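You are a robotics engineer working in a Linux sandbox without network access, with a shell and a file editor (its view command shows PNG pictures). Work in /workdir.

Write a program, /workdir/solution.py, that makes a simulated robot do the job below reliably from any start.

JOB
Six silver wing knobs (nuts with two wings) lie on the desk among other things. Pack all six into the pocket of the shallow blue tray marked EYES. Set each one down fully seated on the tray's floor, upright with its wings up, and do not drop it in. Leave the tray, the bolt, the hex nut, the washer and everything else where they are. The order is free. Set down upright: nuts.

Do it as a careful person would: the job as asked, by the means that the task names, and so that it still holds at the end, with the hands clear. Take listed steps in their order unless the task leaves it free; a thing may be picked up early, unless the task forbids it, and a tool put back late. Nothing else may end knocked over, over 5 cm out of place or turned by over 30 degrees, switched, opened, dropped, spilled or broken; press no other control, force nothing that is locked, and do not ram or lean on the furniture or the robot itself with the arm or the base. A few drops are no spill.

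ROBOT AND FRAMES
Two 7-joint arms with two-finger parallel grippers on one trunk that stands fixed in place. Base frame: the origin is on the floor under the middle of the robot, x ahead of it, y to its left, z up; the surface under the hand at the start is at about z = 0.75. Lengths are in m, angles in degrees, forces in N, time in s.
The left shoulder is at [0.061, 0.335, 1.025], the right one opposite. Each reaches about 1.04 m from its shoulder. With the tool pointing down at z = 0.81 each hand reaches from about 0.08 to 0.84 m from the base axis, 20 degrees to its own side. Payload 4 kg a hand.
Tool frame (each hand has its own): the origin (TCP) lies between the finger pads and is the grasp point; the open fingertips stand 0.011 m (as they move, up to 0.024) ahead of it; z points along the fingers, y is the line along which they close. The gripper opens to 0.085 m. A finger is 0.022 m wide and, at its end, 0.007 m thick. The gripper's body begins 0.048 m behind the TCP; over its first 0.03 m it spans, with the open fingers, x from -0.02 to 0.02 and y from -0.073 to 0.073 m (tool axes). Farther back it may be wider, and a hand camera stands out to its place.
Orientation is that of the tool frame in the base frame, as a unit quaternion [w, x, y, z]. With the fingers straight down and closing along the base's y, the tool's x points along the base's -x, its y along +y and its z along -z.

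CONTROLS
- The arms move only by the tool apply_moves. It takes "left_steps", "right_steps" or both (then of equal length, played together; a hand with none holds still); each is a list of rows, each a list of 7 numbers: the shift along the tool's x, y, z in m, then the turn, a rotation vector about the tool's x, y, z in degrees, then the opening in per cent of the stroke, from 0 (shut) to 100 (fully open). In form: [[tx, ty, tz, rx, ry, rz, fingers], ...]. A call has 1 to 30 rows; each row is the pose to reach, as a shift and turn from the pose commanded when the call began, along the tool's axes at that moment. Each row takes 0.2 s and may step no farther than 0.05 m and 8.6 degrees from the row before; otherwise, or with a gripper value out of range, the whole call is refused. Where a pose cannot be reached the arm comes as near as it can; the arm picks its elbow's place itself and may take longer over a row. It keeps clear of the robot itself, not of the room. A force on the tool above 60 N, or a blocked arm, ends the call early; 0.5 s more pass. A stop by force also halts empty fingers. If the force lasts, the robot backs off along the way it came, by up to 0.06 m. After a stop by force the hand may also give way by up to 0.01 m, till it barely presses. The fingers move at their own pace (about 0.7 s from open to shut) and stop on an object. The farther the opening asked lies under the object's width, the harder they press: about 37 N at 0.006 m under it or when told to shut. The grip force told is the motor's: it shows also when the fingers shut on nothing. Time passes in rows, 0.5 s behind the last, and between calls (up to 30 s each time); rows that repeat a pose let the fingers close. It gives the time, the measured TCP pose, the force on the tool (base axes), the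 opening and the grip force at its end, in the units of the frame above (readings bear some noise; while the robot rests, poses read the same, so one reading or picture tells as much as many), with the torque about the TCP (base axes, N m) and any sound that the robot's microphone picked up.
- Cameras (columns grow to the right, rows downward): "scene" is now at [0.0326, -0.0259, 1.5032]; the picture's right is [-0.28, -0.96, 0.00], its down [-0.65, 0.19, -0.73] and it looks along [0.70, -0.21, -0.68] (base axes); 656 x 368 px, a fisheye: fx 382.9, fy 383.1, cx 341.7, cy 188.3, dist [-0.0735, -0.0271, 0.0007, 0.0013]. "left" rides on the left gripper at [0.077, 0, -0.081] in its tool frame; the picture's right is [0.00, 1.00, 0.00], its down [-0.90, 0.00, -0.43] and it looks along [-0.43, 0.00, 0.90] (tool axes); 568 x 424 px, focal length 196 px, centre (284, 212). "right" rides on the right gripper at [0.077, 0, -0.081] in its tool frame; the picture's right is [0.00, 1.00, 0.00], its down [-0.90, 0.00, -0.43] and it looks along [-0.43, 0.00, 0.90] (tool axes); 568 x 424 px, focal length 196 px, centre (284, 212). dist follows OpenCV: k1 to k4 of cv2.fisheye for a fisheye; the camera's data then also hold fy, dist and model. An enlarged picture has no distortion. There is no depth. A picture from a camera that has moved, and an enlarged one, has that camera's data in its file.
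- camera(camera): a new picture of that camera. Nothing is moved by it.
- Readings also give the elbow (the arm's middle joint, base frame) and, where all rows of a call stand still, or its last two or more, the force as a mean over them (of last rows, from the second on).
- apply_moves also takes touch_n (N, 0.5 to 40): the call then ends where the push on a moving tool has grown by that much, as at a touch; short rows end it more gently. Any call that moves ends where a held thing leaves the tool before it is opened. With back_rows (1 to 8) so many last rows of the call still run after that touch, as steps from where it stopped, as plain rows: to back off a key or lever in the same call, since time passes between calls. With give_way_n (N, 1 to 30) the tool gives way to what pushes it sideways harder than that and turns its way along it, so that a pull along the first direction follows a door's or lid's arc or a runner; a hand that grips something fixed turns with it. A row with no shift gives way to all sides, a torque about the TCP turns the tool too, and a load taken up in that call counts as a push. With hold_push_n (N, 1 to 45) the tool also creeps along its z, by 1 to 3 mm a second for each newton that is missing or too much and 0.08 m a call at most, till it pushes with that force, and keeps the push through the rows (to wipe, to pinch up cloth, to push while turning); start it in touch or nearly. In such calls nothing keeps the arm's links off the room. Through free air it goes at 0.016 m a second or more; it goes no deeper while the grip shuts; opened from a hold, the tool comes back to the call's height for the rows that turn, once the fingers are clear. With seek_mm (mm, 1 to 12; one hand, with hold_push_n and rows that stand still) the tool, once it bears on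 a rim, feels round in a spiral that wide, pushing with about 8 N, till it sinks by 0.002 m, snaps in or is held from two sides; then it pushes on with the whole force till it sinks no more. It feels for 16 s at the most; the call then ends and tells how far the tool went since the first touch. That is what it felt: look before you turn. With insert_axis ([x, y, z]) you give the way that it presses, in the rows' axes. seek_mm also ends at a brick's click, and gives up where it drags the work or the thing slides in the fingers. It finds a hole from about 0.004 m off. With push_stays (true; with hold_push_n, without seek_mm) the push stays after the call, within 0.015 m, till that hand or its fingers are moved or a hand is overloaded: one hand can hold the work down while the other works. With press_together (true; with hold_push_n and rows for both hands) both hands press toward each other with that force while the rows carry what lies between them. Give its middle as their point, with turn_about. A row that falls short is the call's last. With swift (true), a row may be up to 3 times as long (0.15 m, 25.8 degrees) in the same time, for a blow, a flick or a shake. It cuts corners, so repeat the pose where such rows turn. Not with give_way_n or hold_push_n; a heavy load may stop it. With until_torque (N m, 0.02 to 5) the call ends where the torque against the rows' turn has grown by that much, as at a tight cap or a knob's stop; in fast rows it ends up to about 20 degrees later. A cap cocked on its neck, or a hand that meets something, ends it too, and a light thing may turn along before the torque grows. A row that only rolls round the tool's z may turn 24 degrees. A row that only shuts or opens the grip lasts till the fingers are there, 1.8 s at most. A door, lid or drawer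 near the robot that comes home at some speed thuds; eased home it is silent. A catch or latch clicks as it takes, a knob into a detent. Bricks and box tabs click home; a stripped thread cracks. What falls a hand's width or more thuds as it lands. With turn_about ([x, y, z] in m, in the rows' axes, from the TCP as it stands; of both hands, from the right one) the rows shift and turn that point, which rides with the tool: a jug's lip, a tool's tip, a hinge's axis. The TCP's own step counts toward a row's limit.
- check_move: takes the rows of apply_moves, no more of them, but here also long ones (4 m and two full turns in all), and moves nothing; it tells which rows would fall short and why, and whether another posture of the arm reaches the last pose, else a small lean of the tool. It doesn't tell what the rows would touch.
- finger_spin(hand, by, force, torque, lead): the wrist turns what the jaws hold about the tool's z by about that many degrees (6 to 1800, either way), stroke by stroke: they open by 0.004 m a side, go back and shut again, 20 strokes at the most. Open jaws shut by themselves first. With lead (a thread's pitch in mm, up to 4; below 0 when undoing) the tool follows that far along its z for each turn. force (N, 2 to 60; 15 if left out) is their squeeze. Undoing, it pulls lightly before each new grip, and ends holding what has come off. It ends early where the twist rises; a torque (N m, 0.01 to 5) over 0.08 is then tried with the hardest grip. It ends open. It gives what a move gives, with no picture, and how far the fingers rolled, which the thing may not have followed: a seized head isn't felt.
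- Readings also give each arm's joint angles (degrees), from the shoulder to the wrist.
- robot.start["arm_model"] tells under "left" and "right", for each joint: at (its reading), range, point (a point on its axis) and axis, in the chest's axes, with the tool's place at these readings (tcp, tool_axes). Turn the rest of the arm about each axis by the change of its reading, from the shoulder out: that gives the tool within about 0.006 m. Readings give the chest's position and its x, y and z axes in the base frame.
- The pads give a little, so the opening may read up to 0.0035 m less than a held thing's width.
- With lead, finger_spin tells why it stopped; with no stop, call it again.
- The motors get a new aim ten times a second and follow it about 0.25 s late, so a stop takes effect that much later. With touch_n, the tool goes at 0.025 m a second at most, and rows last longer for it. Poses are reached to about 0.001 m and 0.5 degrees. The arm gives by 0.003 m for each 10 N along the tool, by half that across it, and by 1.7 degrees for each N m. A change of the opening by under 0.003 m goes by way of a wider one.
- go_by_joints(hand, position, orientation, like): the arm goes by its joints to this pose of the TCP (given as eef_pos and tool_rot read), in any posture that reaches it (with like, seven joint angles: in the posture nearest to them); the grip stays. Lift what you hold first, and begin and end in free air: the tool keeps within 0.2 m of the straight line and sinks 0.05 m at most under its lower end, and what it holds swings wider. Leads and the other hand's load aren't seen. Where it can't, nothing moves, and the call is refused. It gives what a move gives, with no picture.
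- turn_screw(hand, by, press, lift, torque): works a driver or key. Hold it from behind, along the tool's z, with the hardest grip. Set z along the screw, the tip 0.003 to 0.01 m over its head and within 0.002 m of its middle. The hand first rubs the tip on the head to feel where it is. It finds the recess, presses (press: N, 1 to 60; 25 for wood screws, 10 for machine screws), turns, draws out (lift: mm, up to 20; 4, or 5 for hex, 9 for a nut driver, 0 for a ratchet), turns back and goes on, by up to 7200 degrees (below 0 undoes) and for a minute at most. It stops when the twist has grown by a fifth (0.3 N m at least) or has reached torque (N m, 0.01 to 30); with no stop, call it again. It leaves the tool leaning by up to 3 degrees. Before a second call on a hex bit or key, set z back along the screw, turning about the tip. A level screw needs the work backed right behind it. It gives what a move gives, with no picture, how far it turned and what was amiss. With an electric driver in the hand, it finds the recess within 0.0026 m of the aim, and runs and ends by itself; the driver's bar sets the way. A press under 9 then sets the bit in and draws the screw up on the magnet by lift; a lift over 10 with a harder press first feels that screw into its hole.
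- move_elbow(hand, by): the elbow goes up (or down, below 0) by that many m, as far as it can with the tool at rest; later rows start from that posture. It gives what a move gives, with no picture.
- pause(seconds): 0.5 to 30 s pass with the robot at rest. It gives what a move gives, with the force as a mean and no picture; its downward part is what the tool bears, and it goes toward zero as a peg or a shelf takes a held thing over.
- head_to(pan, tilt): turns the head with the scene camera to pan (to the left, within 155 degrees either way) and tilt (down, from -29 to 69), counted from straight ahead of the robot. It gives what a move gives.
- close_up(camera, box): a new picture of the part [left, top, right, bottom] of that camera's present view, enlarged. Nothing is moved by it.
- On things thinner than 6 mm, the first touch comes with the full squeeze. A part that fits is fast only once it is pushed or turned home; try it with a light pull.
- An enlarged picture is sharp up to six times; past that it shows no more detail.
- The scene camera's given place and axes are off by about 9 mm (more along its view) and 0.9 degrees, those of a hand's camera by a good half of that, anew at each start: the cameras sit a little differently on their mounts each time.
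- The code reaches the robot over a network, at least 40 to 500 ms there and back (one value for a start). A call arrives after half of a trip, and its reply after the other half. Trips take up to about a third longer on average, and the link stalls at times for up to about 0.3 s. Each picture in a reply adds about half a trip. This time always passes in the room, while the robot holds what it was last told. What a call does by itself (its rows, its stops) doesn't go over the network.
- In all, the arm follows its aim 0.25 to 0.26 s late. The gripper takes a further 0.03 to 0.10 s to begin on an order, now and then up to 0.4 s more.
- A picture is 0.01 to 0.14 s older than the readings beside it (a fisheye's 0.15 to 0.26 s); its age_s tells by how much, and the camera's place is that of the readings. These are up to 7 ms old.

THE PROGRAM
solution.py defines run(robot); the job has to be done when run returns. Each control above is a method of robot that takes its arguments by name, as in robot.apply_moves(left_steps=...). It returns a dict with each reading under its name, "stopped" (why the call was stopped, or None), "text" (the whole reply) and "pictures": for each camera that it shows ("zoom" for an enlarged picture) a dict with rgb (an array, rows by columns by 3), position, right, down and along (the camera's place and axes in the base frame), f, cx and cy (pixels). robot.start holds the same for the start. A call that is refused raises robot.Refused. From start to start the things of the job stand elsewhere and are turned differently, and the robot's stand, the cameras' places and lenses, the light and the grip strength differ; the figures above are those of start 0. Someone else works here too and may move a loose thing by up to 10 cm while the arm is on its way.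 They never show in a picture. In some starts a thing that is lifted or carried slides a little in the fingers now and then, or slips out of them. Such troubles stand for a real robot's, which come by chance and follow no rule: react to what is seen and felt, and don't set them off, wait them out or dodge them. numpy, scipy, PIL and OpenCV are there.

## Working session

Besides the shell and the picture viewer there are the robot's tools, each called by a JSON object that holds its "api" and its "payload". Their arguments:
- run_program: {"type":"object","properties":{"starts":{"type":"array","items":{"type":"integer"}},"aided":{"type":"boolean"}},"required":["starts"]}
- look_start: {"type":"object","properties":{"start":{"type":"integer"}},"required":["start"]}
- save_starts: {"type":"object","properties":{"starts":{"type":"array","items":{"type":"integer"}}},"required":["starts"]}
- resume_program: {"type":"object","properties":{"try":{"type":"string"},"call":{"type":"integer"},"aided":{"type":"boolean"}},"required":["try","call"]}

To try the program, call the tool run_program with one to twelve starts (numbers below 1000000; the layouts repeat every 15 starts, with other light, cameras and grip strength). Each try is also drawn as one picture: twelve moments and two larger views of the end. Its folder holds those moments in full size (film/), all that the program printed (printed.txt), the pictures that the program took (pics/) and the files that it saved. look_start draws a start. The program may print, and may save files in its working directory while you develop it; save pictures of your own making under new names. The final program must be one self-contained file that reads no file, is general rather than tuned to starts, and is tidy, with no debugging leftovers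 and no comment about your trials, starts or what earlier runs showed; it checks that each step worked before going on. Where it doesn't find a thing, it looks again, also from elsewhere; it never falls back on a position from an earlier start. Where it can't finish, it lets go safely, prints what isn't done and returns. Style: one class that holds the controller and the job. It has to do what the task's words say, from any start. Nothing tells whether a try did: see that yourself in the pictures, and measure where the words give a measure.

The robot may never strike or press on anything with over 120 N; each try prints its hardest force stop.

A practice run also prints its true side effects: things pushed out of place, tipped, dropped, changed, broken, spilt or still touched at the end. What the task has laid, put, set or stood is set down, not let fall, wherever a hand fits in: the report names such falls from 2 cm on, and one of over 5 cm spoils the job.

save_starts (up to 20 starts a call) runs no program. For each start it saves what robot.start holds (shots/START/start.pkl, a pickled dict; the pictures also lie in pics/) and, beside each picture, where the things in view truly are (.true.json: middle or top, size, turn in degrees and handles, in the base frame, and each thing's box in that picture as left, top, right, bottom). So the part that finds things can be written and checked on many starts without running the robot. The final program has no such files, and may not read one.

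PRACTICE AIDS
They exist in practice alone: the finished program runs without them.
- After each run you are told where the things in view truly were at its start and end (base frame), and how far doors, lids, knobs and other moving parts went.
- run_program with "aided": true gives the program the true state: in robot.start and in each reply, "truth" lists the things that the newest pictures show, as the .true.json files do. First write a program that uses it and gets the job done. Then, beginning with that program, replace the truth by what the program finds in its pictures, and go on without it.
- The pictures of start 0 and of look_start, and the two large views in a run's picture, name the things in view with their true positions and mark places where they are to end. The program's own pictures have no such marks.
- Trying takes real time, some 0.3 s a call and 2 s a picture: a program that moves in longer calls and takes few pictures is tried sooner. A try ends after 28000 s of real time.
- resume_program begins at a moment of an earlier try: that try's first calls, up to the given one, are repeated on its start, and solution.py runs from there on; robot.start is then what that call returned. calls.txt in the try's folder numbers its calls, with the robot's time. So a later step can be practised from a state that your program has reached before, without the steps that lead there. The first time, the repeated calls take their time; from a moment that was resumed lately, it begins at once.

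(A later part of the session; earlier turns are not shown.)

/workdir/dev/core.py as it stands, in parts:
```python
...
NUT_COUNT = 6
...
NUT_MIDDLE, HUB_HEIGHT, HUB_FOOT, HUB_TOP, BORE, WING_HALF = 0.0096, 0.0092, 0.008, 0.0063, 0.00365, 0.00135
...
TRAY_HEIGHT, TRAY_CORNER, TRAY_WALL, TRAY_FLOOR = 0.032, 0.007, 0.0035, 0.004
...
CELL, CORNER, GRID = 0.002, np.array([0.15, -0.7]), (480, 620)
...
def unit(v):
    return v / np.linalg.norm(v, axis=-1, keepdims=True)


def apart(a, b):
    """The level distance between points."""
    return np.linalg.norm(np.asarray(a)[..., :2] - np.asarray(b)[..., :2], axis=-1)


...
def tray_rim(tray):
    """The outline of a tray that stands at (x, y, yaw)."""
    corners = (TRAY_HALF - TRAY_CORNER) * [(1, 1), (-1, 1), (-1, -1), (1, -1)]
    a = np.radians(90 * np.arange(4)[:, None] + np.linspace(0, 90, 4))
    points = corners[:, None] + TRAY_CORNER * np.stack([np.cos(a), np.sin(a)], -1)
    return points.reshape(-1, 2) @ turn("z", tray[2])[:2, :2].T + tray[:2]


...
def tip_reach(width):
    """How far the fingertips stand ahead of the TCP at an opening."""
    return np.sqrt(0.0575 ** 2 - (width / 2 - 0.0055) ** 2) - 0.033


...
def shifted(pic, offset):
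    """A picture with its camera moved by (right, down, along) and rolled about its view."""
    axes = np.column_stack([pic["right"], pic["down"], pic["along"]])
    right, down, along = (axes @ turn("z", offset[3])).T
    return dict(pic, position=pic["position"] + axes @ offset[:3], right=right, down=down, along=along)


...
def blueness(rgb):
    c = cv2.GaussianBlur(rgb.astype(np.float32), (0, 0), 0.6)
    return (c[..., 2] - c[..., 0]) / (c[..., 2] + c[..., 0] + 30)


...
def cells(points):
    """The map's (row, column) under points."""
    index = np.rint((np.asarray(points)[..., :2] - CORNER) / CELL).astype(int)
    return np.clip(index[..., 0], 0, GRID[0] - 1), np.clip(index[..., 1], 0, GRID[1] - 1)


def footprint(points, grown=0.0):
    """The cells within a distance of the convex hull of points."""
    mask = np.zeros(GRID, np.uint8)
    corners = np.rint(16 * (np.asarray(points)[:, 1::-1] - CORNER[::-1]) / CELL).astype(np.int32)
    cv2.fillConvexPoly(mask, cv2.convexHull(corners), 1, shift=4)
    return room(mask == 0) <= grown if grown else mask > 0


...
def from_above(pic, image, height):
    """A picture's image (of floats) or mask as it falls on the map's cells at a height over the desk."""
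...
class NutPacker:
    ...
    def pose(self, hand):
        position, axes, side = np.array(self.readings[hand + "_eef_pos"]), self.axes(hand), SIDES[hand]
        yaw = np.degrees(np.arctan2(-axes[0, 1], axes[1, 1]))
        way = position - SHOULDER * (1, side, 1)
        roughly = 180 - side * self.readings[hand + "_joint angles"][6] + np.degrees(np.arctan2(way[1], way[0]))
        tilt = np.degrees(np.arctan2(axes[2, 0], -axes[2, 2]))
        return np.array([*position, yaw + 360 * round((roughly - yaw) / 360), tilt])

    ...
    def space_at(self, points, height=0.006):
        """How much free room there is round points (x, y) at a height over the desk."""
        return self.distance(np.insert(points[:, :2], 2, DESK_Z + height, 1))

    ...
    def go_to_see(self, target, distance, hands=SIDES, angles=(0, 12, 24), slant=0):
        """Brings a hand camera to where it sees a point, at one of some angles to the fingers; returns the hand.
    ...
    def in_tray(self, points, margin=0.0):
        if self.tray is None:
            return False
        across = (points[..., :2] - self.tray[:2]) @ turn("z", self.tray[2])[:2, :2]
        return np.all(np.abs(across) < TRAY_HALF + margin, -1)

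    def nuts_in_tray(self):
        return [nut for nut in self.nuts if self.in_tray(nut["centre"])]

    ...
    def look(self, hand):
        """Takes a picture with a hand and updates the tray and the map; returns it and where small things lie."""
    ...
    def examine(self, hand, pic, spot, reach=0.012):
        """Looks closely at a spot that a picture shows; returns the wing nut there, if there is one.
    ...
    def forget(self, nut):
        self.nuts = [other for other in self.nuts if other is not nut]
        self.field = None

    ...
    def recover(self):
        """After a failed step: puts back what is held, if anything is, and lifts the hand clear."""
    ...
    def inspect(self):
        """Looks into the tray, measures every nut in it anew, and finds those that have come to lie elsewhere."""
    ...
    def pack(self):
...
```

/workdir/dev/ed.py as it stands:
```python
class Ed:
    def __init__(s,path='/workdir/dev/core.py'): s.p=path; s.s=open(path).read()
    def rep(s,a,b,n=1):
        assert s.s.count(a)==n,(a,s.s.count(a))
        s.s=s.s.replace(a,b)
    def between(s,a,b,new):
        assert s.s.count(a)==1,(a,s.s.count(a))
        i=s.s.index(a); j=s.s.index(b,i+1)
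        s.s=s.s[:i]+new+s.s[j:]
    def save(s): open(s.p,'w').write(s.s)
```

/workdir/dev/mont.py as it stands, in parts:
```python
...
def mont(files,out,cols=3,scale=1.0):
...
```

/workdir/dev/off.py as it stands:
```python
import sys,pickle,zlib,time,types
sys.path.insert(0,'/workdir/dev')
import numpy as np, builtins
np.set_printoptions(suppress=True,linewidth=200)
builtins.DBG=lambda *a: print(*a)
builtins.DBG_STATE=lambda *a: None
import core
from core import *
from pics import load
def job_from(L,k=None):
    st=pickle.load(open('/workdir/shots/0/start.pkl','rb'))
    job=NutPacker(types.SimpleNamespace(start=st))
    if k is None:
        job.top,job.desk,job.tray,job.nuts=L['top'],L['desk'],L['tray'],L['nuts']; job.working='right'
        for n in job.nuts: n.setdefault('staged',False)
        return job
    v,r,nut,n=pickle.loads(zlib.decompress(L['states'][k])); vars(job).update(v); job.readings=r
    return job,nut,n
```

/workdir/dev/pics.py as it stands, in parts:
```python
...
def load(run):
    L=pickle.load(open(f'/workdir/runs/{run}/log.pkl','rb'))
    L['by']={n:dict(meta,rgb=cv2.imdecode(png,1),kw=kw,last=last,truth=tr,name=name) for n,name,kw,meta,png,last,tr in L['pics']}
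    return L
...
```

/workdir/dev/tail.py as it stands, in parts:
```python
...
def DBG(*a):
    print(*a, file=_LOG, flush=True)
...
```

```bash
cd /workdir/runs && for r in 024_start5 024_start10; do echo == $r; n=$(grep -n "FALL" $r/dbg.txt | head -1 | cut -d: -f1); sed -n "$((n-3)),\$p" $r/dbg.txt | grep -E "plan|TROUBLE|set down|fit|TRUTH|camera \{" | cut -c1-190 | head -48; done; cat ../dev/pics.py ../dev/mont.py
```

```text
== 024_start5
        TRUTH ('wing nut', 0.561, -0.154, 0.761, 50, 90) ('wing nut', 0.579, -0.148, 0.764, 98, 0) ('wing nut', 0.542, -0.154, 0.764, 98, 0)
TROUBLE the nut left the fingers
#177 camera {'camera': 'right'}
      fit [ 0.55  -0.197] upright ('upright', [0.5496, -0.1985], 99, 0.86) None
      fit [ 0.543 -0.155] upright ('upright', [0.5422, -0.154], 98, 0.83) None
      fit [ 0.58  -0.147] upright ('upright', [0.5802, -0.147], 98, 0.5) ('on its hub', [0.5742, -0.1524], 319, 0.41)
      fit [ 0.508 -0.16 ] upright ('upright', [0.5065, -0.16], 98, 0.81) None
#182 camera {'camera': 'right'}
      fit [ 0.562 -0.32 ] upright ('upright', [0.5614, -0.306], 91, 0.58) ('on its hub', [0.5744, -0.3205], 113, 0.14)
  plan [ 0.5614 -0.306   0.7596] 91 upright right hub [  0.561  -0.304   0.777 271.282 -10.   ] skew 0 open 0.028 -> [  0.585  -0.189   0.781 278.228 -10.   ] toll 0.0 pick 0.08 place 0.45
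#185 camera {'camera': 'right'}
      fit [ 0.561 -0.306] upright ('upright', [0.5613, -0.3061], 135, 0.27) ('on its hub', [0.5719, -0.3089], 263, 0.24)
TROUBLE a nut is no longer where it was seen
#189 camera {'camera': 'right'}
      fit [ 0.558 -0.314] upright ('upright', [0.5591, -0.3135], 150, 0.32) ('on its hub', [0.5537, -0.302], 31, 0.25)
      fit [ 0.668 -0.312] on its hub ('upright', [0.6587, -0.3102], 102, 0.03) ('on its hub', [0.6688, -0.3233], 118, 0.1)
      fit [ 0.43  -0.386] on its tips ('upright', [0.4128, -0.3862], 8, 0.08) ('on its tips', [0.4255, -0.3798], 219, 0.17)
      fit [ 0.406 -0.38 ] on its tips ('upright', [0.4032, -0.3907], 1, 0.12) ('on its hub', [0.4024, -0.3861], 28, 0.2)
      fit [ 0.49 -0.08] on its hub ('upright', [0.4888, -0.0792], 120, 0.29) ('on its hub', [0.4882, -0.0848], 91, 0.33)
#196 camera {'camera': 'right'}
      fit [ 0.562 -0.312] upright ('upright', [0.5579, -0.3109], 81, 0.31) ('on its hub', [0.5718, -0.3123], 264, 0.26)
      fit [ 0.362 -0.224] on its tips ('upright', [0.363, -0.2136], 144, 0.19) ('on its tips', [0.3742, -0.2197], 92, 0.21)
      fit [ 0.49 -0.08] upright ('upright', [0.4904, -0.0792], 64, 0.35) ('on its hub', [0.4976, -0.0779], 295, 0.27)
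      fit [ 0.356 -0.464] on its tips ('upright', [0.3589, -0.4634], 0, 0.37) ('on its tips', [0.3406, -0.4759], 55, 0.44)
#202 camera {'camera': 'right'}
      fit [0.4   0.058] on its tips ('upright', [0.3948, 0.0661], 152, 0.18) ('on its tips', [0.3876, 0.0504], 43, 0.37)
      fit [ 0.386 -0.018] on its tips ('upright', [0.3849, -0.0303], 7, 0.15) ('on its tips', [0.3834, -0.0136], 165, 0.28)
      fit [0.384 0.078] on its tips ('upright', [0.3935, 0.0663], 152, 0.17) ('on its tips', [0.3773, 0.0875], 119, 0.29)
      fit [ 0.494 -0.074] on its hub ('upright', [0.4903, -0.0749], 51, 0.21) ('on its hub', [0.4816, -0.0712], 62, 0.23)
      fit [ 0.54  -0.136] on its tips ('upright', [0.5522, -0.1317], 19, 0.15) ('on its tips', [0.5524, -0.1397], 1, 0.22)
      fit [ 0.364 -0.226] upright ('upright', [0.3738, -0.2148], 7, 0.28) ('on its hub', [0.3599, -0.2235], 202, 0.27)
#210 camera {'camera': 'right'}
      fit [ 0.538 -0.052] upright ('upright', [0.5345, -0.0436], 147, 0.24) ('on its tips', [0.5267, -0.06], 43, 0.17)
      fit [ 0.522 -0.032] upright ('upright', [0.5045, -0.0268], 8, 0.2) ('on its hub', [0.5129, -0.0346], 162, 0.17)
      fit [ 0.494 -0.076] upright ('upright', [0.4917, -0.075], 149, 0.35) ('on its hub', [0.5006, -0.0752], 2, 0.24)
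      fit [0.534 0.032] on its hub ('upright', [0.5374, 0.0295], 93, 0.08) ('on its hub', [0.5257, 0.0267], 235, 0.17)
      fit [0.532 0.07 ] on its tips ('upright', [0.5442, 0.0604], 108, 0.1) ('on its tips', [0.5281, 0.0696], 297, 0.44)
      fit [ 0.562 -0.31 ] on its tips ('upright', [0.5618, -0.3129], 33, 0.21) ('on its tips', [0.5596, -0.3122], 318, 0.24)
      fit [ 0.668 -0.352] on its hub ('upright', [0.66, -0.3399], 76, 0.15) ('on its hub', [0.6626, -0.3451], 80, 0.23)
#219 camera {'camera': 'right'}
      fit [ 0.354 -0.512] upright ('upright', [0.352, -0.5133], 19, 0.28) ('on its tips', [0.3461, -0.5224], 53, 0.17)
#222 camera {'camera': 'right'}
      fit [ 0.556 -0.304] on its tips ('upright', [0.5569, -0.307], 131, 0.21) ('on its hub', [0.5651, -0.2978], 323, 0.25)
      fit [ 0.666 -0.318] on its hub ('upright', [0.6573, -0.3029], 94, 0.13) ('on its hub', [0.6742, -0.3206], 155, 0.32)
      fit [ 0.648 -0.354] on its hub ('upright', [0.6513, -0.3631], 163, 0.18) ('on its hub', [0.6491, -0.3592], 341, 0.19)
      fit [ 0.488 -0.074] on its tips ('upright', [0.4877, -0.0752], 128, 0.27) ('on its tips', [0.4904, -0.0643], 171, 0.34)
  plan [0.5925 0.085  0.7596] 4 upright right hub [  0.593   0.085   0.775 364.152   0.   ] skew 0 open 0.028 -> [  0.586  -0.189   0.779 278.054   0.   ] toll 0.0 pick 0.05 place 0.48
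#228 camera {'camera': 'right'}
== 024_start10
        TRUTH ('wing nut', 0.792, 0.008, 0.762, -93, 84) ('wing nut', 0.79, 0.023, 0.764, 20, 0)
TROUBLE the nut left the fingers
#203 camera {'camera': 'right'}
      fit [0.796 0.018] upright ('upright', [0.7897, 0.0215], 19, 0.56) ('on its tips', [0.8028, 0.0177], 14, 0.3)
      fit [ 0.775 -0.033] upright ('upright', [0.7744, -0.0335], 26, 0.81) None
      fit [0.742 0.034] upright ('upright', [0.7419, 0.0335], 25, 0.92) None
      fit [ 0.757 -0.002] upright ('upright', [0.757, -0.0016], 26, 0.81) None
      fit [0.779 0.05 ] upright ('upright', [0.7794, 0.0506], 26, 0.83) None
#209 camera {'camera': 'right'}
      fit [ 0.868 -0.054] upright ('upright', [0.8764, -0.0501], 42, 0.3) ('on its hub', [0.8758, -0.0521], 52, 0.29)
      fit [0.644 0.022] upright ('upright', [0.6428, 0.0223], 115, 0.25) ('on its hub', [0.6377, 0.0102], 163, 0.24)
      fit [0.682 0.124] on its tips ('upright', [0.6795, 0.1239], 67, 0.18) ('on its tips', [0.6764, 0.1265], 235, 0.22)
      fit [0.68  0.166] on its hub ('upright', [0.6842, 0.1461], 91, 0.02) ('on its hub', [0.682, 0.174], 309, 0.32)
      fit [ 0.962 -0.112] on its hub ('upright', [0.977, -0.1114], 175, 0.24) ('on its hub', [0.9609, -0.1098], 136, 0.44)
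#216 camera {'camera': 'right'}
      fit [ 0.868 -0.052] on its hub ('upright', [0.867, -0.0639], 102, 0.11) ('on its hub', [0.8765, -0.0547], 49, 0.29)
      fit [0.642 0.02 ] upright ('upright', [0.6413, 0.0203], 50, 0.29) ('on its tips', [0.6338, 0.0304], 40, 0.22)
      fit [0.682 0.126] upright ('upright', [0.681, 0.1228], 82, 0.33) ('on its hub', [0.6741, 0.1319], 263, 0.14)
      fit [0.678 0.168] on its tips ('upright', [0.6833, 0.143], 101, -0.13) ('on its tips', [0.679, 0.1652], 73, 0.21)
      fit [ 0.598 -0.128] on its hub ('upright', [0.6034, -0.1214], 39, 0.06) ('on its hub', [0.5944, -0.1214], 192, 0.24)
      fit [ 0.912 -0.21 ] upright ('upright', [0.9083, -0.1963], 168, 0.25) ('on its hub', [0.9136, -0.2197], 152, 0.24)
#224 camera {'camera': 'right'}
      fit [ 0.678 -0.016] upright ('upright', [0.6753, -0.0095], 168, 0.28) ('on its tips', [0.6776, -0.0072], 209, 0.17)
      fit [ 0.868 -0.054] on its hub ('upright', [0.876, -0.0506], 41, 0.28) ('on its hub', [0.875, -0.055], 51, 0.29)
      fit [0.644 0.02 ] on its hub ('upright', [0.6423, 0.0223], 108, 0.28) ('on its hub', [0.6464, 0.0149], 187, 0.3)
      fit [0.682 0.124] on its tips ('upright', [0.6781, 0.1227], 80, 0.15) ('on its tips', [0.6754, 0.1261], 239, 0.19)
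      fit [0.68  0.166] on its hub ('upright', [0.6796, 0.1496], 98, -0.04) ('on its hub', [0.6808, 0.1692], 297, 0.27)
      fit [ 0.958 -0.108] on its hub ('upright', [0.9707, -0.1146], 2, 0.22) ('on its hub', [0.9606, -0.111], 139, 0.46)
      fit [ 0.714 -0.21 ] upright ('upright', [0.7103, -0.2094], 43, 0.31) ('on its hub', [0.7075, -0.2284], 66, 0.18)
      fit [ 0.53  -0.074] on its tips ('upright', [0.5389, -0.0691], 34, 0.07) ('on its tips', [0.5339, -0.0775], 56, 0.27)
      fit [ 0.9   -0.234] upright ('upright', [0.9072, -0.2322], 138, 0.22) ('on its hub', [0.8929, -0.2448], 240, 0.22)
#235 camera {'camera': 'right'}
      fit [0.68  0.168] on its tips ('upright', [0.6826, 0.1673], 42, 0.19) ('on its tips', [0.6803, 0.1704], 58, 0.36)
      fit [0.638 0.024] upright ('upright', [0.6389, 0.0258], 3, 0.29) ('on its hub', [0.6324, 0.0182], 158, 0.26)
#239 camera {'camera': 'right'}
      fit [0.642 0.024] on its hub ('upright', [0.6367, 0.0261], 40, 0.23) ('on its hub', [0.6456, 0.0183], 234, 0.25)
      fit [0.678 0.164] on its tips ('upright', [0.6787, 0.1507], 95, 0.17) ('on its tips', [0.6725, 0.1686], 70, 0.35)
      fit [ 0.708 -0.208] on its tips ('upright', [0.7117, -0.2138], 78, 0.22) ('on its tips', [0.7148, -0.2119], 39, 0.32)
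      fit [0.516 0.112] upright ('upright', [0.508, 0.1067], 116, 0.27) ('on its hub', [0.5059, 0.1049], 313, 0.24)
#245 camera {'camera': 'right'}
      fit [ 0.696 -0.214] on its tips ('upright', [0.7013, -0.2117], 63, 0.25) ('on its tips', [0.7086, -0.209], 112, 0.31)
#248 camera {'camera': 'right'}
      fit [ 0.708 -0.208] on its hub ('upright', [0.707, -0.2099], 155, 0.21) ('on its hub', [0.7153, -0.2011], 321, 0.26)
      fit [ 0.608 -0.14 ] on its hub ('upright', [0.605, -0.1298], 129, 0.1) ('on its hub', [0.6119, -0.1398], 334, 0.21)
      fit [ 0.876 -0.098] on its hub ('upright', [0.8728, -0.0912], 158, 0.19) ('on its hub', [0.8738, -0.0881], 136, 0.33)
      fit [ 0.79  -0.006] on its hub ('upright', [0.7803, -0.0118], 115, 0.23) ('on its hub', [0.7893, 0.0057], 83, 0.6)
  plan [0.7893 0.0057 0.7602] 83 on its hub NONE
  plan [0.7893 0.0057 0.7602] 83 on its hub NONE
import pickle,sys,cv2,numpy as np
sys.path.insert(0,'/workdir/dev')
from mont import mont
def load(run):
    L=pickle.load(open(f'/workdir/runs/{run}/log.pkl','rb'))
    L['by']={n:dict(meta,rgb=cv2.imdecode(png,1),kw=kw,last=last,truth=tr,name=name) for n,name,kw,meta,png,last,tr in L['pics']}
    return L
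if __name__=='__main__':
    L=load(sys.argv[1]); cols=int(sys.argv[2]); sc=float(sys.argv[3]); ims=[]
    for a in sys.argv[4:]:
        if a=='map':
            top=L['top']; im=cv2.applyColorMap(np.clip(top/0.15*255,0,255).astype(np.uint8),cv2.COLORMAP_JET)[...,::-1].copy(); im[~L['desk']]//=3
            ims.append(np.ascontiguousarray(im[::-1,::-1]))
        else:
            ns=[n for n in L['by'] if int(a.split('-')[0])<=n<=int(a.split('-')[-1])]
            for n in ns:
                im=L['by'][n]['rgb'].copy(); cv2.putText(im,str(n),(5,25),0,0.9,(255,0,0),2); ims.append(im)
    mont(ims,'/workdir/dev/m.png',cols,sc)
import sys
from PIL import Image, ImageDraw
def mont(files,out,cols=3,scale=1.0):
    ims=[Image.open(f).convert('RGB') if isinstance(f,str) else Image.fromarray(f) for f in files]
    ims=[i.resize((int(i.width*scale),int(i.height*scale))) for i in ims]
    w=max(i.width for i in ims);h=max(i.height for i in ims)
    W=Image.new('RGB',(w*cols,h*((len(ims)+cols-1)//cols)))
    for k,i in enumerate(ims):
        if isinstance(files[k],str): ImageDraw.Draw(i).text((2,2),'/'.join(files[k].split('/')[-3::2]),fill=(255,255,0))
        W.paste(i,((k%cols)*w,(k//cols)*h))
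    W.save(out)
if __name__=='__main__': mont(sys.argv[4:],sys.argv[1],int(sys.argv[2]),float(sys.argv[3]))
```

```bash
cd /workdir/dev && python - <<'E'
from pics import *
ims=[]
for run,ns in (('024_start5',(177,180)),('024_start10',(203,204))):
    L=load(run)
    for n in ns: ims.append(L['by'][n]['rgb'])
mont(ims,'m.png',2,1.0)
E
grep -n -E "fit \[ 0.562 -0.32 \]" -B3 -A3 ../runs/024_start5/dbg.txt | cut -c1-200; grep -n "TROUBLE no grip" -B12 ../runs/024_start5/dbg.txt | cut -c1-200
```

```text
389-      tray [ 0.5456 -0.1746  8.2281] 0.91
390-      spots [[0.364, -0.36], [0.506, -0.16], [0.514, -0.324], [0.546, -0.154], [0.55, -0.2], [0.562, -0.32], [0.58, -0.146], [0.762, -0.31]]
391-#183 close_up {'camera': 'right', 'box': [249, 210, 331, 271]}
392:      fit [ 0.562 -0.32 ] upright ('upright', [0.5614, -0.306], 91, 0.58) ('on its hub', [0.5744, -0.3205], 113, 0.14)
393-  plan [ 0.5614 -0.306   0.7596] 91 upright right hub [  0.561  -0.304   0.777 271.282 -10.   ] skew 0 open 0.028 -> [  0.585  -0.189   0.781 278.228 -10.   ] toll 0.0 pick 0.08 place 0.45
394-   travel right [  0.545  -0.253   0.889 270.162   0.   ] [  0.561  -0.304   0.837 271.282 -10.   ] straight clear [0.02] [0.045 0.02 ] 0
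395-#184 apply_moves right t=362.7 rows=4 p=[0.5623, -0.3048, 0.8357] w=0.0279 F=[0.2, 0.0, 0.0] j=[ -4  42 -22  90  30  56  60] e=[ 0.34 -0.36  1.34] 
103-      route 1 [0.0302] [0.02] [[0.476, -0.295, 0.97, 182.48, 7.297], [0.486, -0.274, 0.972, 170.053, 9.56]]
104-   travel right [  0.41   -0.496   0.955 240.106  24.141] [  0.494  -0.234   0.967 150.     12.   ] [[0.47, -0.34, 0.95, 209.27, 17.64], [0.48, -0.25, 0.96, 162.94, 12.86]] clear [0.032] [0.058 0.
105-#55 apply_moves right t=138.1 rows=15 p=[0.4942, -0.234, 0.9686] w=0.0433 F=[0.3, 0.2, 0.4] j=[ 31  18  16 102   5  53 -49] e=[ 0.17 -0.27  1.42] 
106-#56 camera {'camera': 'right'}
107-      tray [ 0.5436 -0.1763  8.1   ] 0.93
108-      spots [[0.364, -0.476], [0.404, -0.242], [0.478, 0.014], [0.49, -0.08], [0.51, -0.294], [0.528, 0.068], [0.56, -0.31], [0.592, 0.078], [0.604, -0.002], [0.62, -0.34], [0.722, -0.198], [0.768
109-#57 close_up {'camera': 'right', 'box': [265, 112, 336, 166]}
110-      fit [ 0.56 -0.31] on its hub ('upright', [0.5591, -0.3107], 121, 0.25) ('on its hub', [0.571, -0.3124], 262, 0.27)
111-#58 close_up {'camera': 'right', 'box': [261, 60, 337, 117]}
112-      fit [ 0.62 -0.34] upright ('upright', [0.6211, -0.341], 127, 0.73) None
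113-  plan [ 0.6211 -0.341   0.7596] 127 upright NONE
114-  plan [ 0.6211 -0.341   0.7596] 127 upright NONE
115:TROUBLE no grip and place suit a nut
```

View /workdir/dev/m.png

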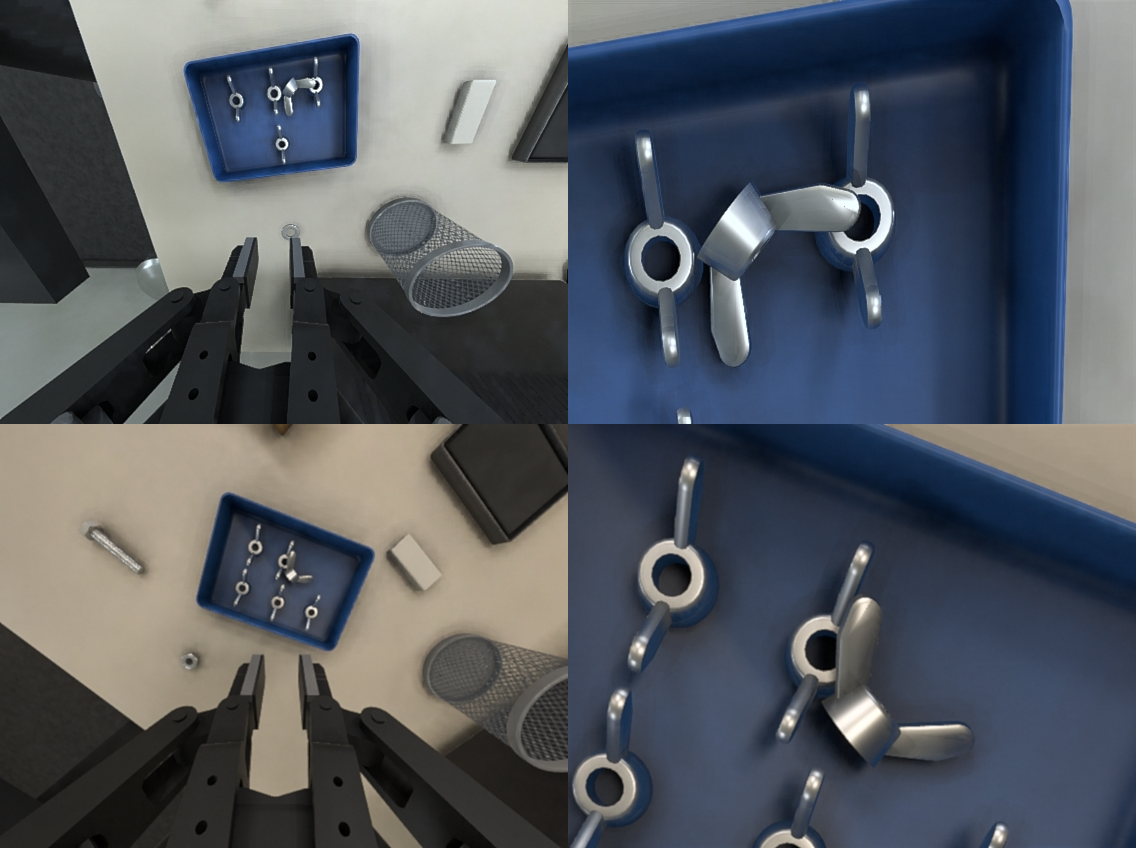

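```bash
cd /workdir/runs && for r in 024_start10; do echo == $r; n=$(grep -n "0.7893 0.0057" $r/dbg.txt | head -1 | cut -d: -f1); sed -n "$((n)),\$p" $r/dbg.txt | grep -E "plan|TROUBLE|set down|TRUTH" | cut -c1-170 | uniq | head -40; done;  r=024_start1; echo == $r; n=$(grep -n "FALL" $r/dbg.txt | head -1 | cut -d: -f1); sed -n "$((n-4)),\$p" $r/dbg.txt | grep -E "plan|TROUBLE|set down|TRUTH" | cut -c1-150 | uniq | head -60
```

```text
== 024_start10
  plan [0.7893 0.0057 0.7602] 83 on its hub NONE
  plan [0.7896 0.0211 0.7636] 19 upright NONE
  plan [ 0.757  -0.002   0.7636] 26 upright NONE
  plan [ 0.7743 -0.0339  0.7636] 26 upright NONE
  plan [ 0.7743 -0.0339  0.7636] 26 upright right hub [  0.769  -0.037   0.782 206.283  31.   ] skew 0 open 0.021 -> [  0.575  -0.117   0.778 150.     31.   ] toll 2.2 pi
  plan [ 0.7743 -0.0339  0.7636] 26 upright NONE
  plan [ 0.7743 -0.0339  0.7636] 26 upright right hub [  0.769  -0.037   0.782 206.283  31.   ] skew 0 open 0.021 -> [  0.575  -0.117   0.778 150.     31.   ] toll 2.2 pi
  plan [ 0.7738 -0.033   0.7636] 26 upright NONE
  plan [ 0.7738 -0.033   0.7636] 26 upright right hub [  0.768  -0.036   0.782 206.293  31.   ] skew 0 open 0.021 -> [  0.575  -0.117   0.778 150.     31.   ] toll 2.2 pi
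        TRUTH ('wing nut', 0.775, -0.033, 0.802, 26, 0)
  plan [ 0.7738 -0.033   0.7636] 26 upright right hub [  0.768  -0.036   0.782 206.293  31.   ] skew 0 open 0.021 -> [  0.575  -0.117   0.778 150.     31.   ] toll 2.2 pi
        TRUTH ('wing nut', 0.581, -0.121, 0.802, -31, 0)
        TRUTH ('wing nut', 0.581, -0.121, 0.802, -30, 0)
  plan [ 0.7738 -0.033   0.7636] 26 upright right hub [  0.575  -0.117   0.778 150.     31.   ] skew 0 open 0.021 -> [  0.575  -0.117   0.778 150.     31.   ] toll 2.2 pi
        TRUTH ('wing nut', 0.58, -0.12, 0.803, -30, 0)
        TRUTH ('wing nut', 0.58, -0.12, 0.789, -31, 0)
        TRUTH ('wing nut', 0.58, -0.12, 0.768, -31, 0)
        TRUTH ('wing nut', 0.581, -0.12, 0.76, -30, 0)
  set down -0.0006 True
  plan [0.7893 0.0057 0.7602] 83 on its hub NONE
  plan [0.7896 0.0211 0.7636] 19 upright NONE
  plan [ 0.757  -0.002   0.7636] 26 upright NONE
  plan [0.7794 0.0502 0.7636] 26 upright NONE
  plan [0.7794 0.0502 0.7636] 26 upright right fore wing [  0.759   0.04    0.785 205.643  17.   ] skew 0 open 0.015 -> [  0.54   -0.169   0.781 150.     17.   ] toll 2.2
  plan [0.7794 0.0502 0.7636] 26 upright NONE
  plan [0.7794 0.0502 0.7636] 26 upright right fore wing [  0.759   0.04    0.785 205.643  17.   ] skew 0 open 0.015 -> [  0.54   -0.169   0.781 150.     17.   ] toll 2.2
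  plan [0.7789 0.0508 0.7636] 25 upright NONE
  plan [0.7789 0.0508 0.7636] 25 upright right fore wing [  0.758   0.041   0.785 205.464  17.   ] skew 0 open 0.015 -> [  0.54   -0.169   0.781 150.     17.   ] toll 2.2
        TRUTH ('wing nut', 0.743, 0.035, 0.764, 24, 0)
        TRUTH ('wing nut', 0.779, 0.051, 0.802, -155, 0) ('wing nut', 0.742, 0.034, 0.802, 24, 0)
  plan [0.7789 0.0508 0.7636] 25 upright right fore wing [  0.758   0.041   0.785 205.464  17.   ] skew 0 open 0.015 -> [  0.54   -0.169   0.781 150.     17.   ] toll 2.2
        TRUTH ('wing nut', 0.562, -0.181, 0.802, 150, 0) ('wing nut', 0.526, -0.161, 0.802, -30, 0)
        TRUTH ('wing nut', 0.562, -0.181, 0.802, 151, 0)
  plan [0.7789 0.0508 0.7636] 25 upright right fore wing [  0.54   -0.169   0.781 150.     17.   ] skew 0 open 0.015 -> [  0.54   -0.169   0.781 150.     17.   ] toll 2.2
        TRUTH ('wing nut', 0.562, -0.181, 0.801, 150, 1) ('wing nut', 0.527, -0.16, 0.801, -31, 1)
        TRUTH ('wing nut', 0.561, -0.18, 0.788, 150, 0) ('wing nut', 0.526, -0.16, 0.788, -31, 0)
        TRUTH ('wing nut', 0.562, -0.182, 0.767, 150, 0) ('wing nut', 0.526, -0.161, 0.767, -31, 0)
        TRUTH ('wing nut', 0.562, -0.18, 0.76, 150, 1) ('wing nut', 0.526, -0.159, 0.76, -31, 0)
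  set down -0.0003 True
        TRUTH ('wing nut', 0.562, -0.18, 0.76, 150, 0)
== 024_start1
        TRUTH ('wing nut', 0.569, -0.101, 0.802, 76, 1)
        TRUTH ('wing nut', 0.594, -0.103, 0.759, 53, 114) ('wing nut', 0.54, -0.123, 0.764, -134, 0) ('wing nut', 0.569, -0.093, 0.764, -136, 0)
TROUBLE the nut left the fingers
  plan [ 0.595  -0.1038  0.7592] 55 on its tips NONE
  plan [ 0.6033 -0.1141  0.7636] 45 upright NONE
  plan [ 0.5696 -0.0932  0.7636] 44 upright NONE
  plan [ 0.5696 -0.0932  0.7636] 44 upright left fore wing [  0.552  -0.11    0.785 223.53   24.   ] skew 0 open 0.015 -> [  0.359  -0.212   0.781 210
  plan [ 0.5696 -0.0932  0.7636] 44 upright NONE
  plan [ 0.5696 -0.0932  0.7636] 44 upright left fore wing [  0.552  -0.11    0.785 223.53   24.   ] skew 0 open 0.015 -> [  0.359  -0.212   0.781 210
  plan [ 0.5676 -0.0944  0.7636] 44 upright NONE
  plan [ 0.5676 -0.0944  0.7636] 44 upright left fore wing [  0.553  -0.109   0.786 223.837  10.   ] skew 0 open 0.015 -> [  0.362  -0.21    0.782 210
        TRUTH ('wing nut', 0.539, -0.122, 0.764, -136, 0)
        TRUTH ('wing nut', 0.539, -0.121, 0.802, -136, 1) ('wing nut', 0.57, -0.092, 0.802, -136, 1)
  plan [ 0.5676 -0.0944  0.7636] 44 upright left fore wing [  0.553  -0.109   0.786 223.837  10.   ] skew 0 open 0.015 -> [  0.362  -0.21    0.782 210
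        TRUTH ('wing nut', 0.347, -0.222, 0.802, -150, 0) ('wing nut', 0.383, -0.201, 0.802, -150, 0)
        TRUTH ('wing nut', 0.384, -0.201, 0.802, -150, 0)
  plan [ 0.5676 -0.0944  0.7636] 44 upright left fore wing [  0.362  -0.21    0.782 210.     10.   ] skew 0 open 0.015 -> [  0.362  -0.21    0.782 210
        TRUTH ('wing nut', 0.345, -0.22, 0.802, -150, 0) ('wing nut', 0.382, -0.199, 0.802, -150, 0)
        TRUTH ('wing nut', 0.345, -0.22, 0.79, -150, 0) ('wing nut', 0.381, -0.198, 0.79, -150, 0)
        TRUTH ('wing nut', 0.346, -0.22, 0.765, -150, 0) ('wing nut', 0.382, -0.198, 0.765, -150, 0)
        TRUTH ('wing nut', 0.345, -0.22, 0.76, -150, 1) ('wing nut', 0.382, -0.199, 0.76, -150, 0)
  set down -0.0005 True
        TRUTH ('wing nut', 0.345, -0.22, 0.76, -150, 0)
  plan [ 0.595  -0.1038  0.7592] 55 on its tips NONE
  plan [ 0.6033 -0.1141  0.7636] 45 upright NONE
  plan [ 0.5406 -0.1232  0.7636] 46 upright left hub [  0.541  -0.123   0.779 226.118   0.   ] skew 0 open 0.028 -> [  0.44   -0.2     0.775 210.     
TROUBLE a nut is no longer where it was seen
  plan [ 0.3447 -0.2222  0.7596] 29 upright right hub [  0.346  -0.221   0.777 208.722 -10.   ] skew 0 open 0.028 -> [  0.574  -0.088   0.781 226.234 
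  plan [ 0.3449 -0.2207  0.7596] 31 upright right hub [  0.346  -0.22    0.777 210.796 -10.   ] skew 0 open 0.028 -> [  0.574  -0.088   0.781 226.234 
        TRUTH ('wing nut', 0.345, -0.221, 0.76, -150, 0)
  plan [ 0.3449 -0.2207  0.7596] 31 upright right hub [  0.346  -0.22    0.777 210.796 -10.   ] skew 0 open 0.028 -> [  0.574  -0.088   0.781 226.234 
        TRUTH ('wing nut', 0.574, -0.09, 0.801, -134, 1)
        TRUTH ('wing nut', 0.573, -0.09, 0.801, -134, 1)
  plan [ 0.3449 -0.2207  0.7596] 31 upright right hub [  0.574  -0.088   0.781 226.234 -10.   ] skew 0 open 0.028 -> [  0.574  -0.088   0.781 226.234 
        TRUTH ('wing nut', 0.573, -0.09, 0.801, -134, 0)
        TRUTH ('wing nut', 0.572, -0.088, 0.789, -134, 0)
        TRUTH ('wing nut', 0.594, -0.103, 0.759, 53, 113) ('wing nut', 0.573, -0.09, 0.77, -134, 1) ('wing nut', 0.602, -0.114, 0.763, -134, 0)
        TRUTH ('wing nut', 0.596, -0.103, 0.759, 53, 114) ('wing nut', 0.574, -0.09, 0.77, -134, 1)
  set down 0.0068 True
        TRUTH ('wing nut', 0.573, -0.091, 0.8, -134, 0)
TROUBLE the nut did not come down on the floor
        TRUTH ('wing nut', 0.344, -0.221, 0.802, -150, 0)
        TRUTH ('wing nut', 0.345, -0.22, 0.789, -150, 0)
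        TRUTH ('wing nut', 0.343, -0.22, 0.765, -150, 0)
  plan [ 0.3454 -0.2213  0.7596] 30 upright right hub [  0.345  -0.221   0.775 209.874   0.   ] skew 0 open 0.028 -> [  0.574  -0.089   0.779 225.962 
  plan [ 0.3445 -0.221   0.7596] 31 upright right hub [  0.345  -0.221   0.775 210.829   0.   ] skew 0 open 0.028 -> [  0.574  -0.089   0.779 225.962 
        TRUTH ('wing nut', 0.346, -0.221, 0.803, -150, 0)
  plan [ 0.3445 -0.221   0.7596] 31 upright right hub [  0.345  -0.221   0.775 210.829   0.   ] skew 0 open 0.028 -> [  0.574  -0.089   0.779 225.962 
        TRUTH ('wing nut', 0.573, -0.087, 0.799, -134, 1)
  plan [ 0.3445 -0.221   0.7596] 31 upright right hub [  0.574  -0.089   0.779 225.962   0.   ] skew 0 open 0.028 -> [  0.574  -0.089   0.779 225.962 
        TRUTH ('wing nut', 0.575, -0.089, 0.801, -134, 0)
        TRUTH ('wing nut', 0.574, -0.089, 0.788, -134, 0)
        TRUTH ('wing nut', 0.574, -0.088, 0.77, -134, 0)
        TRUTH ('wing nut', 0.597, -0.104, 0.759, 52, 114) ('wing nut', 0.575, -0.089, 0.764, -134, 0) ('wing nut', 0.603, -0.114, 0.764, -134, 0)
  set down 0.0004 True
        TRUTH ('wing nut', 0.6, -0.107, 0.759, 49, 114) ('wing nut', 0.604, -0.115, 0.764, -128, 0)
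  plan [ 0.3797 -0.2     0.7596] 31 upright right hub [  0.38   -0.2     0.775 210.516   0.   ] skew 0 open 0.028 -> [  0.544  -0.121   0.779 226.06  
  plan [ 0.381  -0.1996  0.7596] 31 upright right hub [  0.381  -0.2     0.775 210.826   0.   ] skew 0 open 0.028 -> [  0.544  -0.121   0.779 226.06  
        TRUTH ('wing nut', 0.381, -0.199, 0.76, -150, 0)
        TRUTH ('wing nut', 0.382, -0.2, 0.801, -150, 0)
```

```bash
cd /workdir/dev && python - <<'E'
from ed import Ed
e=Ed()
e.rep('''    """Balls (x, y, z, radius) in the tool frame that cover the hand at an opening, and the points of its load."""
    tip, half = tip_reach(width), width / 2
    finger = [((-0.011, half, tip - 0.006), (0.011, half + 0.007, tip), step, 0.0),
''','''    """Balls (x, y, z, radius) in the tool frame that cover the hand, the gap between its fingertips, and its load."""
    tip, half = tip_reach(width), width / 2
    finger = [((-0.011, 0, tip - 0.006), (0.011, half, tip), step, 0.0),
              ((-0.011, half, tip - 0.006), (0.011, half + 0.007, tip), step, 0.0),
''')
e.between('''    def inspect(self):''','''    def pack(self):''','''    def inspect(self):
        """Looks into the tray, measures every nut in it anew, and examines whatever else shows on its floor."""
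        hand = self.go_to_see(self.tray, 0.22, angles=(0, 12))
        pic, _ = self.look(hand)
        for nut in self.nuts_in_tray():
            if self.examine(hand, pic, nut["centre"], 0.006) is not nut:
                self.forget(nut)
        silver = CORNER + CELL * np.argwhere(from_above(pic, blueness(pic["rgb"]) < 0.15, TRAY_FLOOR + NUT_MIDDLE))
        silver = silver[self.in_tray(silver)]
        for _ in range(NUT_COUNT - len(self.nuts)):
            silver = silver[self.space_at(silver) > 0.005]
            DBG("      silver", len(silver))
            if len(silver) > 12:
                densest = silver[(apart(silver[:, None], silver) < 0.015).sum(1).argmax()]
                self.examine(hand, pic, silver[apart(silver, densest) < 0.02].mean(0))
                silver = silver[apart(silver, densest) > 0.01]

''')
e.rep('''                in_doubt, was_held = self.in_tray(self.pose(self.working), 0.05), bool(self.grip)
                self.recover()
''','''                in_doubt = self.in_tray(nut["centre"]) or self.in_tray(self.pose(self.working), 0.05)
                was_held = bool(self.grip)
                self.recover()
''')
e.save()
E
cat > t49.py <<'E'
from off import *
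import os
cv2.setNumThreads(1); builtins.DBG=lambda *a:None
from multiprocessing import Pool
def one(run):
    L=load(run); out=[]
    job=pickle.load(open('j114.pkl','rb')); job.top[:]=0; job.target=None
    for n,p in L['by'].items():
        if p['name']!='camera' or not p['truth']: continue
        h=p['kw']['camera']
        N=[t for t in p['truth'] if t['name']=='wing nut']; tr=[t for t in p['truth'] if t['name']=='eye tray']
        if not tr or any(t['centre'][2]>0.78 for t in N) or h not in L['mounts']: continue
        pic=shifted(p,L['mounts'][h]); job.tray=np.array([*tr[0]['centre'][:2],tr[0]['yaw']])
        d=np.r_[job.tray[:2],0.75]-pic['position']
        if np.linalg.norm(d)>0.235 or np.degrees(np.arccos(-unit(d)[2]))>15: continue
        T=[t for t in N if job.in_tray(np.array(t['centre']))]
        job.nuts=[dict(centre=np.array(t['centre']),yaw=t['yaw'],rest='upright') for t in T if t['tilt']<10]
        S=CORNER+CELL*np.argwhere(from_above(pic,blueness(pic['rgb'])<0.15,TRAY_FLOOR+NUT_MIDDLE)); S=S[job.in_tray(S)]
        def spot():
            s=S[job.space_at(S)>0.005]
            if not len(s): return 0,np.zeros(2)
            c=s[(apart(s[:,None],s)<0.015).sum(1).argmax()]; return len(s),s[apart(s,c)<0.02].mean(0)
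        ly=[t for t in T if t['tilt']>=10]; k,c=spot()
        out.append(('lying' if ly else 'clean',k,1000*min([apart(c,t['centre']) for t in ly]+[1])))
        if not ly and job.nuts:
            t=job.nuts.pop(); k,c=spot(); out.append(('upright',k,1000*apart(c,t['centre'])))
    return out
runs=[r for r in sorted(os.listdir('../runs')) if r[:3] in ('012','016','022','023','024') and os.path.exists(f'../runs/{r}/log.pkl')]
R=sum(Pool(2).map(one,runs,1),[])
for kind in ('clean','upright','lying'):
    a=np.array([r[1:] for r in R if r[0]==kind]); print(kind,len(a),np.percentile(a[:,0],[0,5,25,50,75,95,100]),np.round(np.percentile(a[:,1],[0,50,75,95,100]),1))
E
time python t49.py
```

```text
clean 126 [   0.      0.      2.     22.    124.25  634.75 1252.  ] [1000. 1000. 1000. 1000. 1000.]
upright 124 [   5.     52.     67.     99.5   213.    772.35 1413.  ] [ 0.1  2.3  5.3 54.1 81.2]
lying 53 [  56.    61.6  559.   821.  1294.  1631.  1747. ] [ 0.6 51.9 56.9 76.7 82. ]
real	0m34.791s
user	0m47.530s
sys	0m7.877s
```

```bash
cd /workdir/dev && cat > t50.py <<'E'
from off import *
from mont import mont
import os
builtins.DBG=lambda *a:None
ims=[]
for run,n in (('024_start5',177),('024_start10',203),('024_start1',None),('023_start0',None),('023_start3',None),('023_start8',None),('022_start101',None),('022_start114',None)):
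    L=load(run)
    if n is None: n=max(k for k,p in L['by'].items() if p['name']=='camera' and (run!='024_start1' or k<260) and apart(p['position'],L['tray'])<0.06)
    p=L['by'][n]; pic=shifted(p,L['mounts'][p['kw']['camera']]); r,c=cells(L['tray'])
    crop=lambda a: cv2.resize(a[r-45:r+45,c-45:c+45],None,fx=3,fy=3,interpolation=cv2.INTER_NEAREST)
    rgb=from_above(pic,pic['rgb'].astype(np.float32),0.0136); b=from_above(pic,blueness(pic['rgb'])<0.15,0.0136)
    red=pic['rgb'][...,0]; s=from_above(pic,red>0.5*np.percentile(red,90),0.0136)
    ims+=[crop(rgb.astype(np.uint8)),crop(np.dstack([b,s,s]).astype(np.uint8)*255)]
mont(ims,'m.png',4,1)
E
python t50.py
```

```text
(no output)
```

View /workdir/dev/m.png

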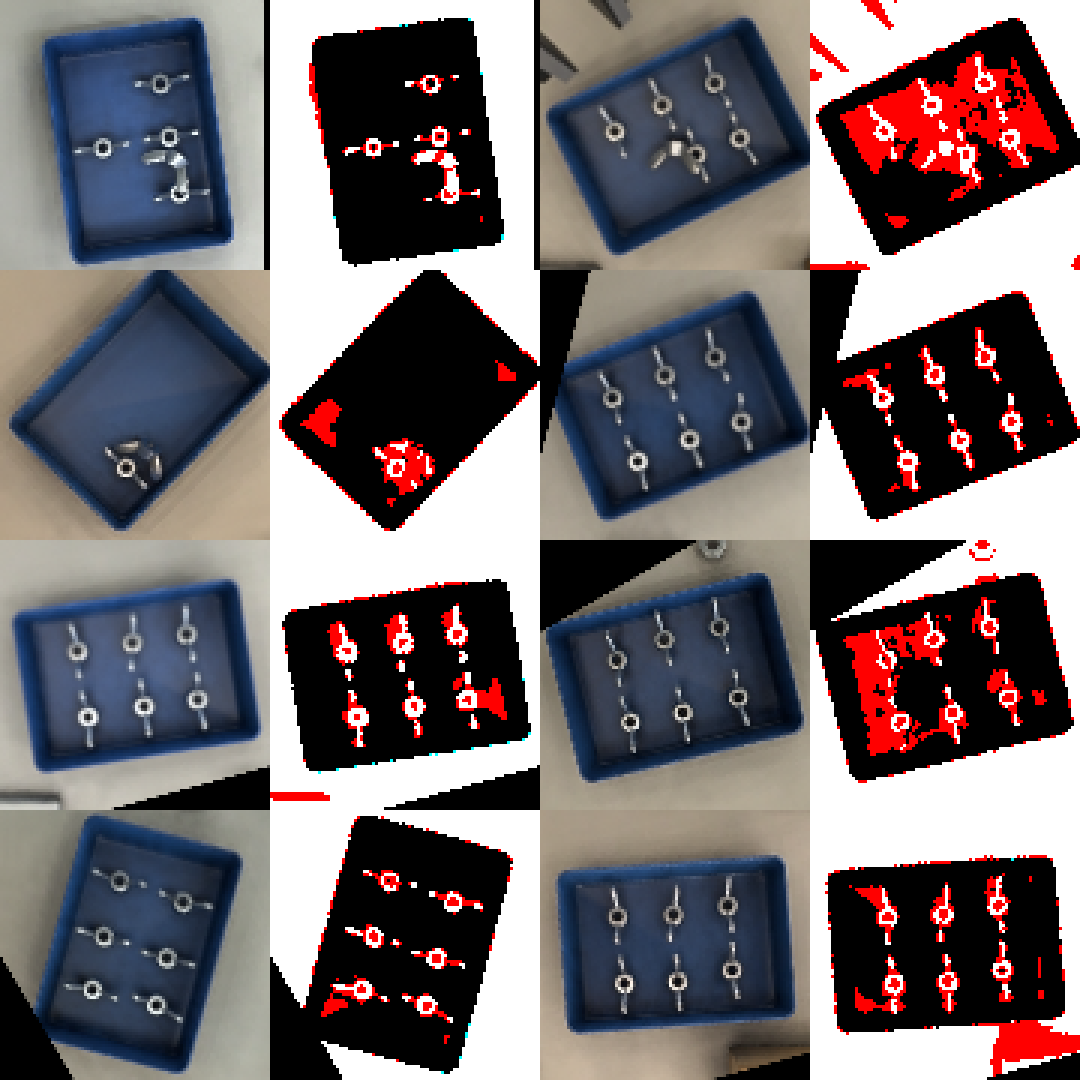

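```bash
cd /workdir/dev && python - <<'E'
s=open('t49.py').read()
a=s.index("        S=CORNER"); b=s.index("    return out")
body=s[a:b].replace("S=CORNER+CELL*np.argwhere(from_above(pic,blueness(pic['rgb'])<0.15,TRAY_FLOOR+NUT_MIDDLE)); S=S[job.in_tray(S)]","S=P[v>thr*np.median(v)]; job.nuts=list(keep)").replace("append(('","append((thr,'")
pre="""        P=CORNER+CELL*np.argwhere(footprint(tray_rim(job.tray))); v=from_above(pic,pic['rgb'][...,0].astype(np.float32),TRAY_FLOOR+NUT_MIDDLE)[cells(P)]; keep=job.nuts
        for thr in (1.4,1.6,1.8,2.0):
"""
s=s[:a]+pre+''.join('    '+l for l in body.splitlines(True))+s[b:]
s=s.replace("for kind in ('clean','upright','lying'):","for thr,kind in [(t,k) for t in (1.4,1.6,1.8,2.0) for k in ('clean','upright','lying')]:").replace("r[1:] for r in R if r[0]==kind]); print(","r[2:] for r in R if r[:2]==(thr,kind)]); print(thr,")
open('t49b.py','w').write(s)
E
time python t49b.py
```

```text
1.4 clean 126 [  0.     0.     0.     0.    29.5  323.75 583.  ] [1000. 1000. 1000. 1000. 1000.]
1.4 upright 124 [ 32.    38.3   49.    57.5   83.75 386.1  675.  ] [ 0.2  2.4  4.3 56.7 75.8]
1.4 lying 53 [  4.   12.   53.   89.  206.  467.4 792. ] [ 1.  13.1 50.9 55.2 57.5]
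1.6 clean 126 [  0.    0.    0.    0.    0.   12.5 347. ] [1000. 1000. 1000. 1000. 1000.]
1.6 upright 124 [ 28.    33.    39.    45.    52.    62.85 403.  ] [ 0.3  1.9  2.7  4.1 72.5]
1.6 lying 53 [  3.    6.6  16.   34.   57.  195.4 262. ] [ 0.9  6.6  9.8 52.3 70.2]
1.8 clean 126 [  0.     0.     0.     0.     0.     2.75 347.  ] [1000. 1000. 1000. 1000. 1000.]
1.8 upright 124 [ 24.    29.    34.75  39.    45.25  55.   403.  ] [ 0.2  1.9  2.7  4.1 73.3]
1.8 lying 53 [  3.    4.6  12.   29.   50.  132.8 198. ] [ 0.1  5.9 10.2 50.  99.4]
2.0 clean 126 [  0.   0.   0.   0.   0.   2. 347.] [1000. 1000. 1000. 1000. 1000.]
2.0 upright 124 [ 22.    25.    32.    36.    42.    49.85 403.  ] [ 0.1  1.8  2.4  3.7 56.2]
2.0 lying 53 [  1.    3.6   9.   24.   40.  110.  184. ] [  1.    5.6  11.1  51.3 100.9]
real	0m24.095s
user	0m38.049s
sys	0m4.623s
```

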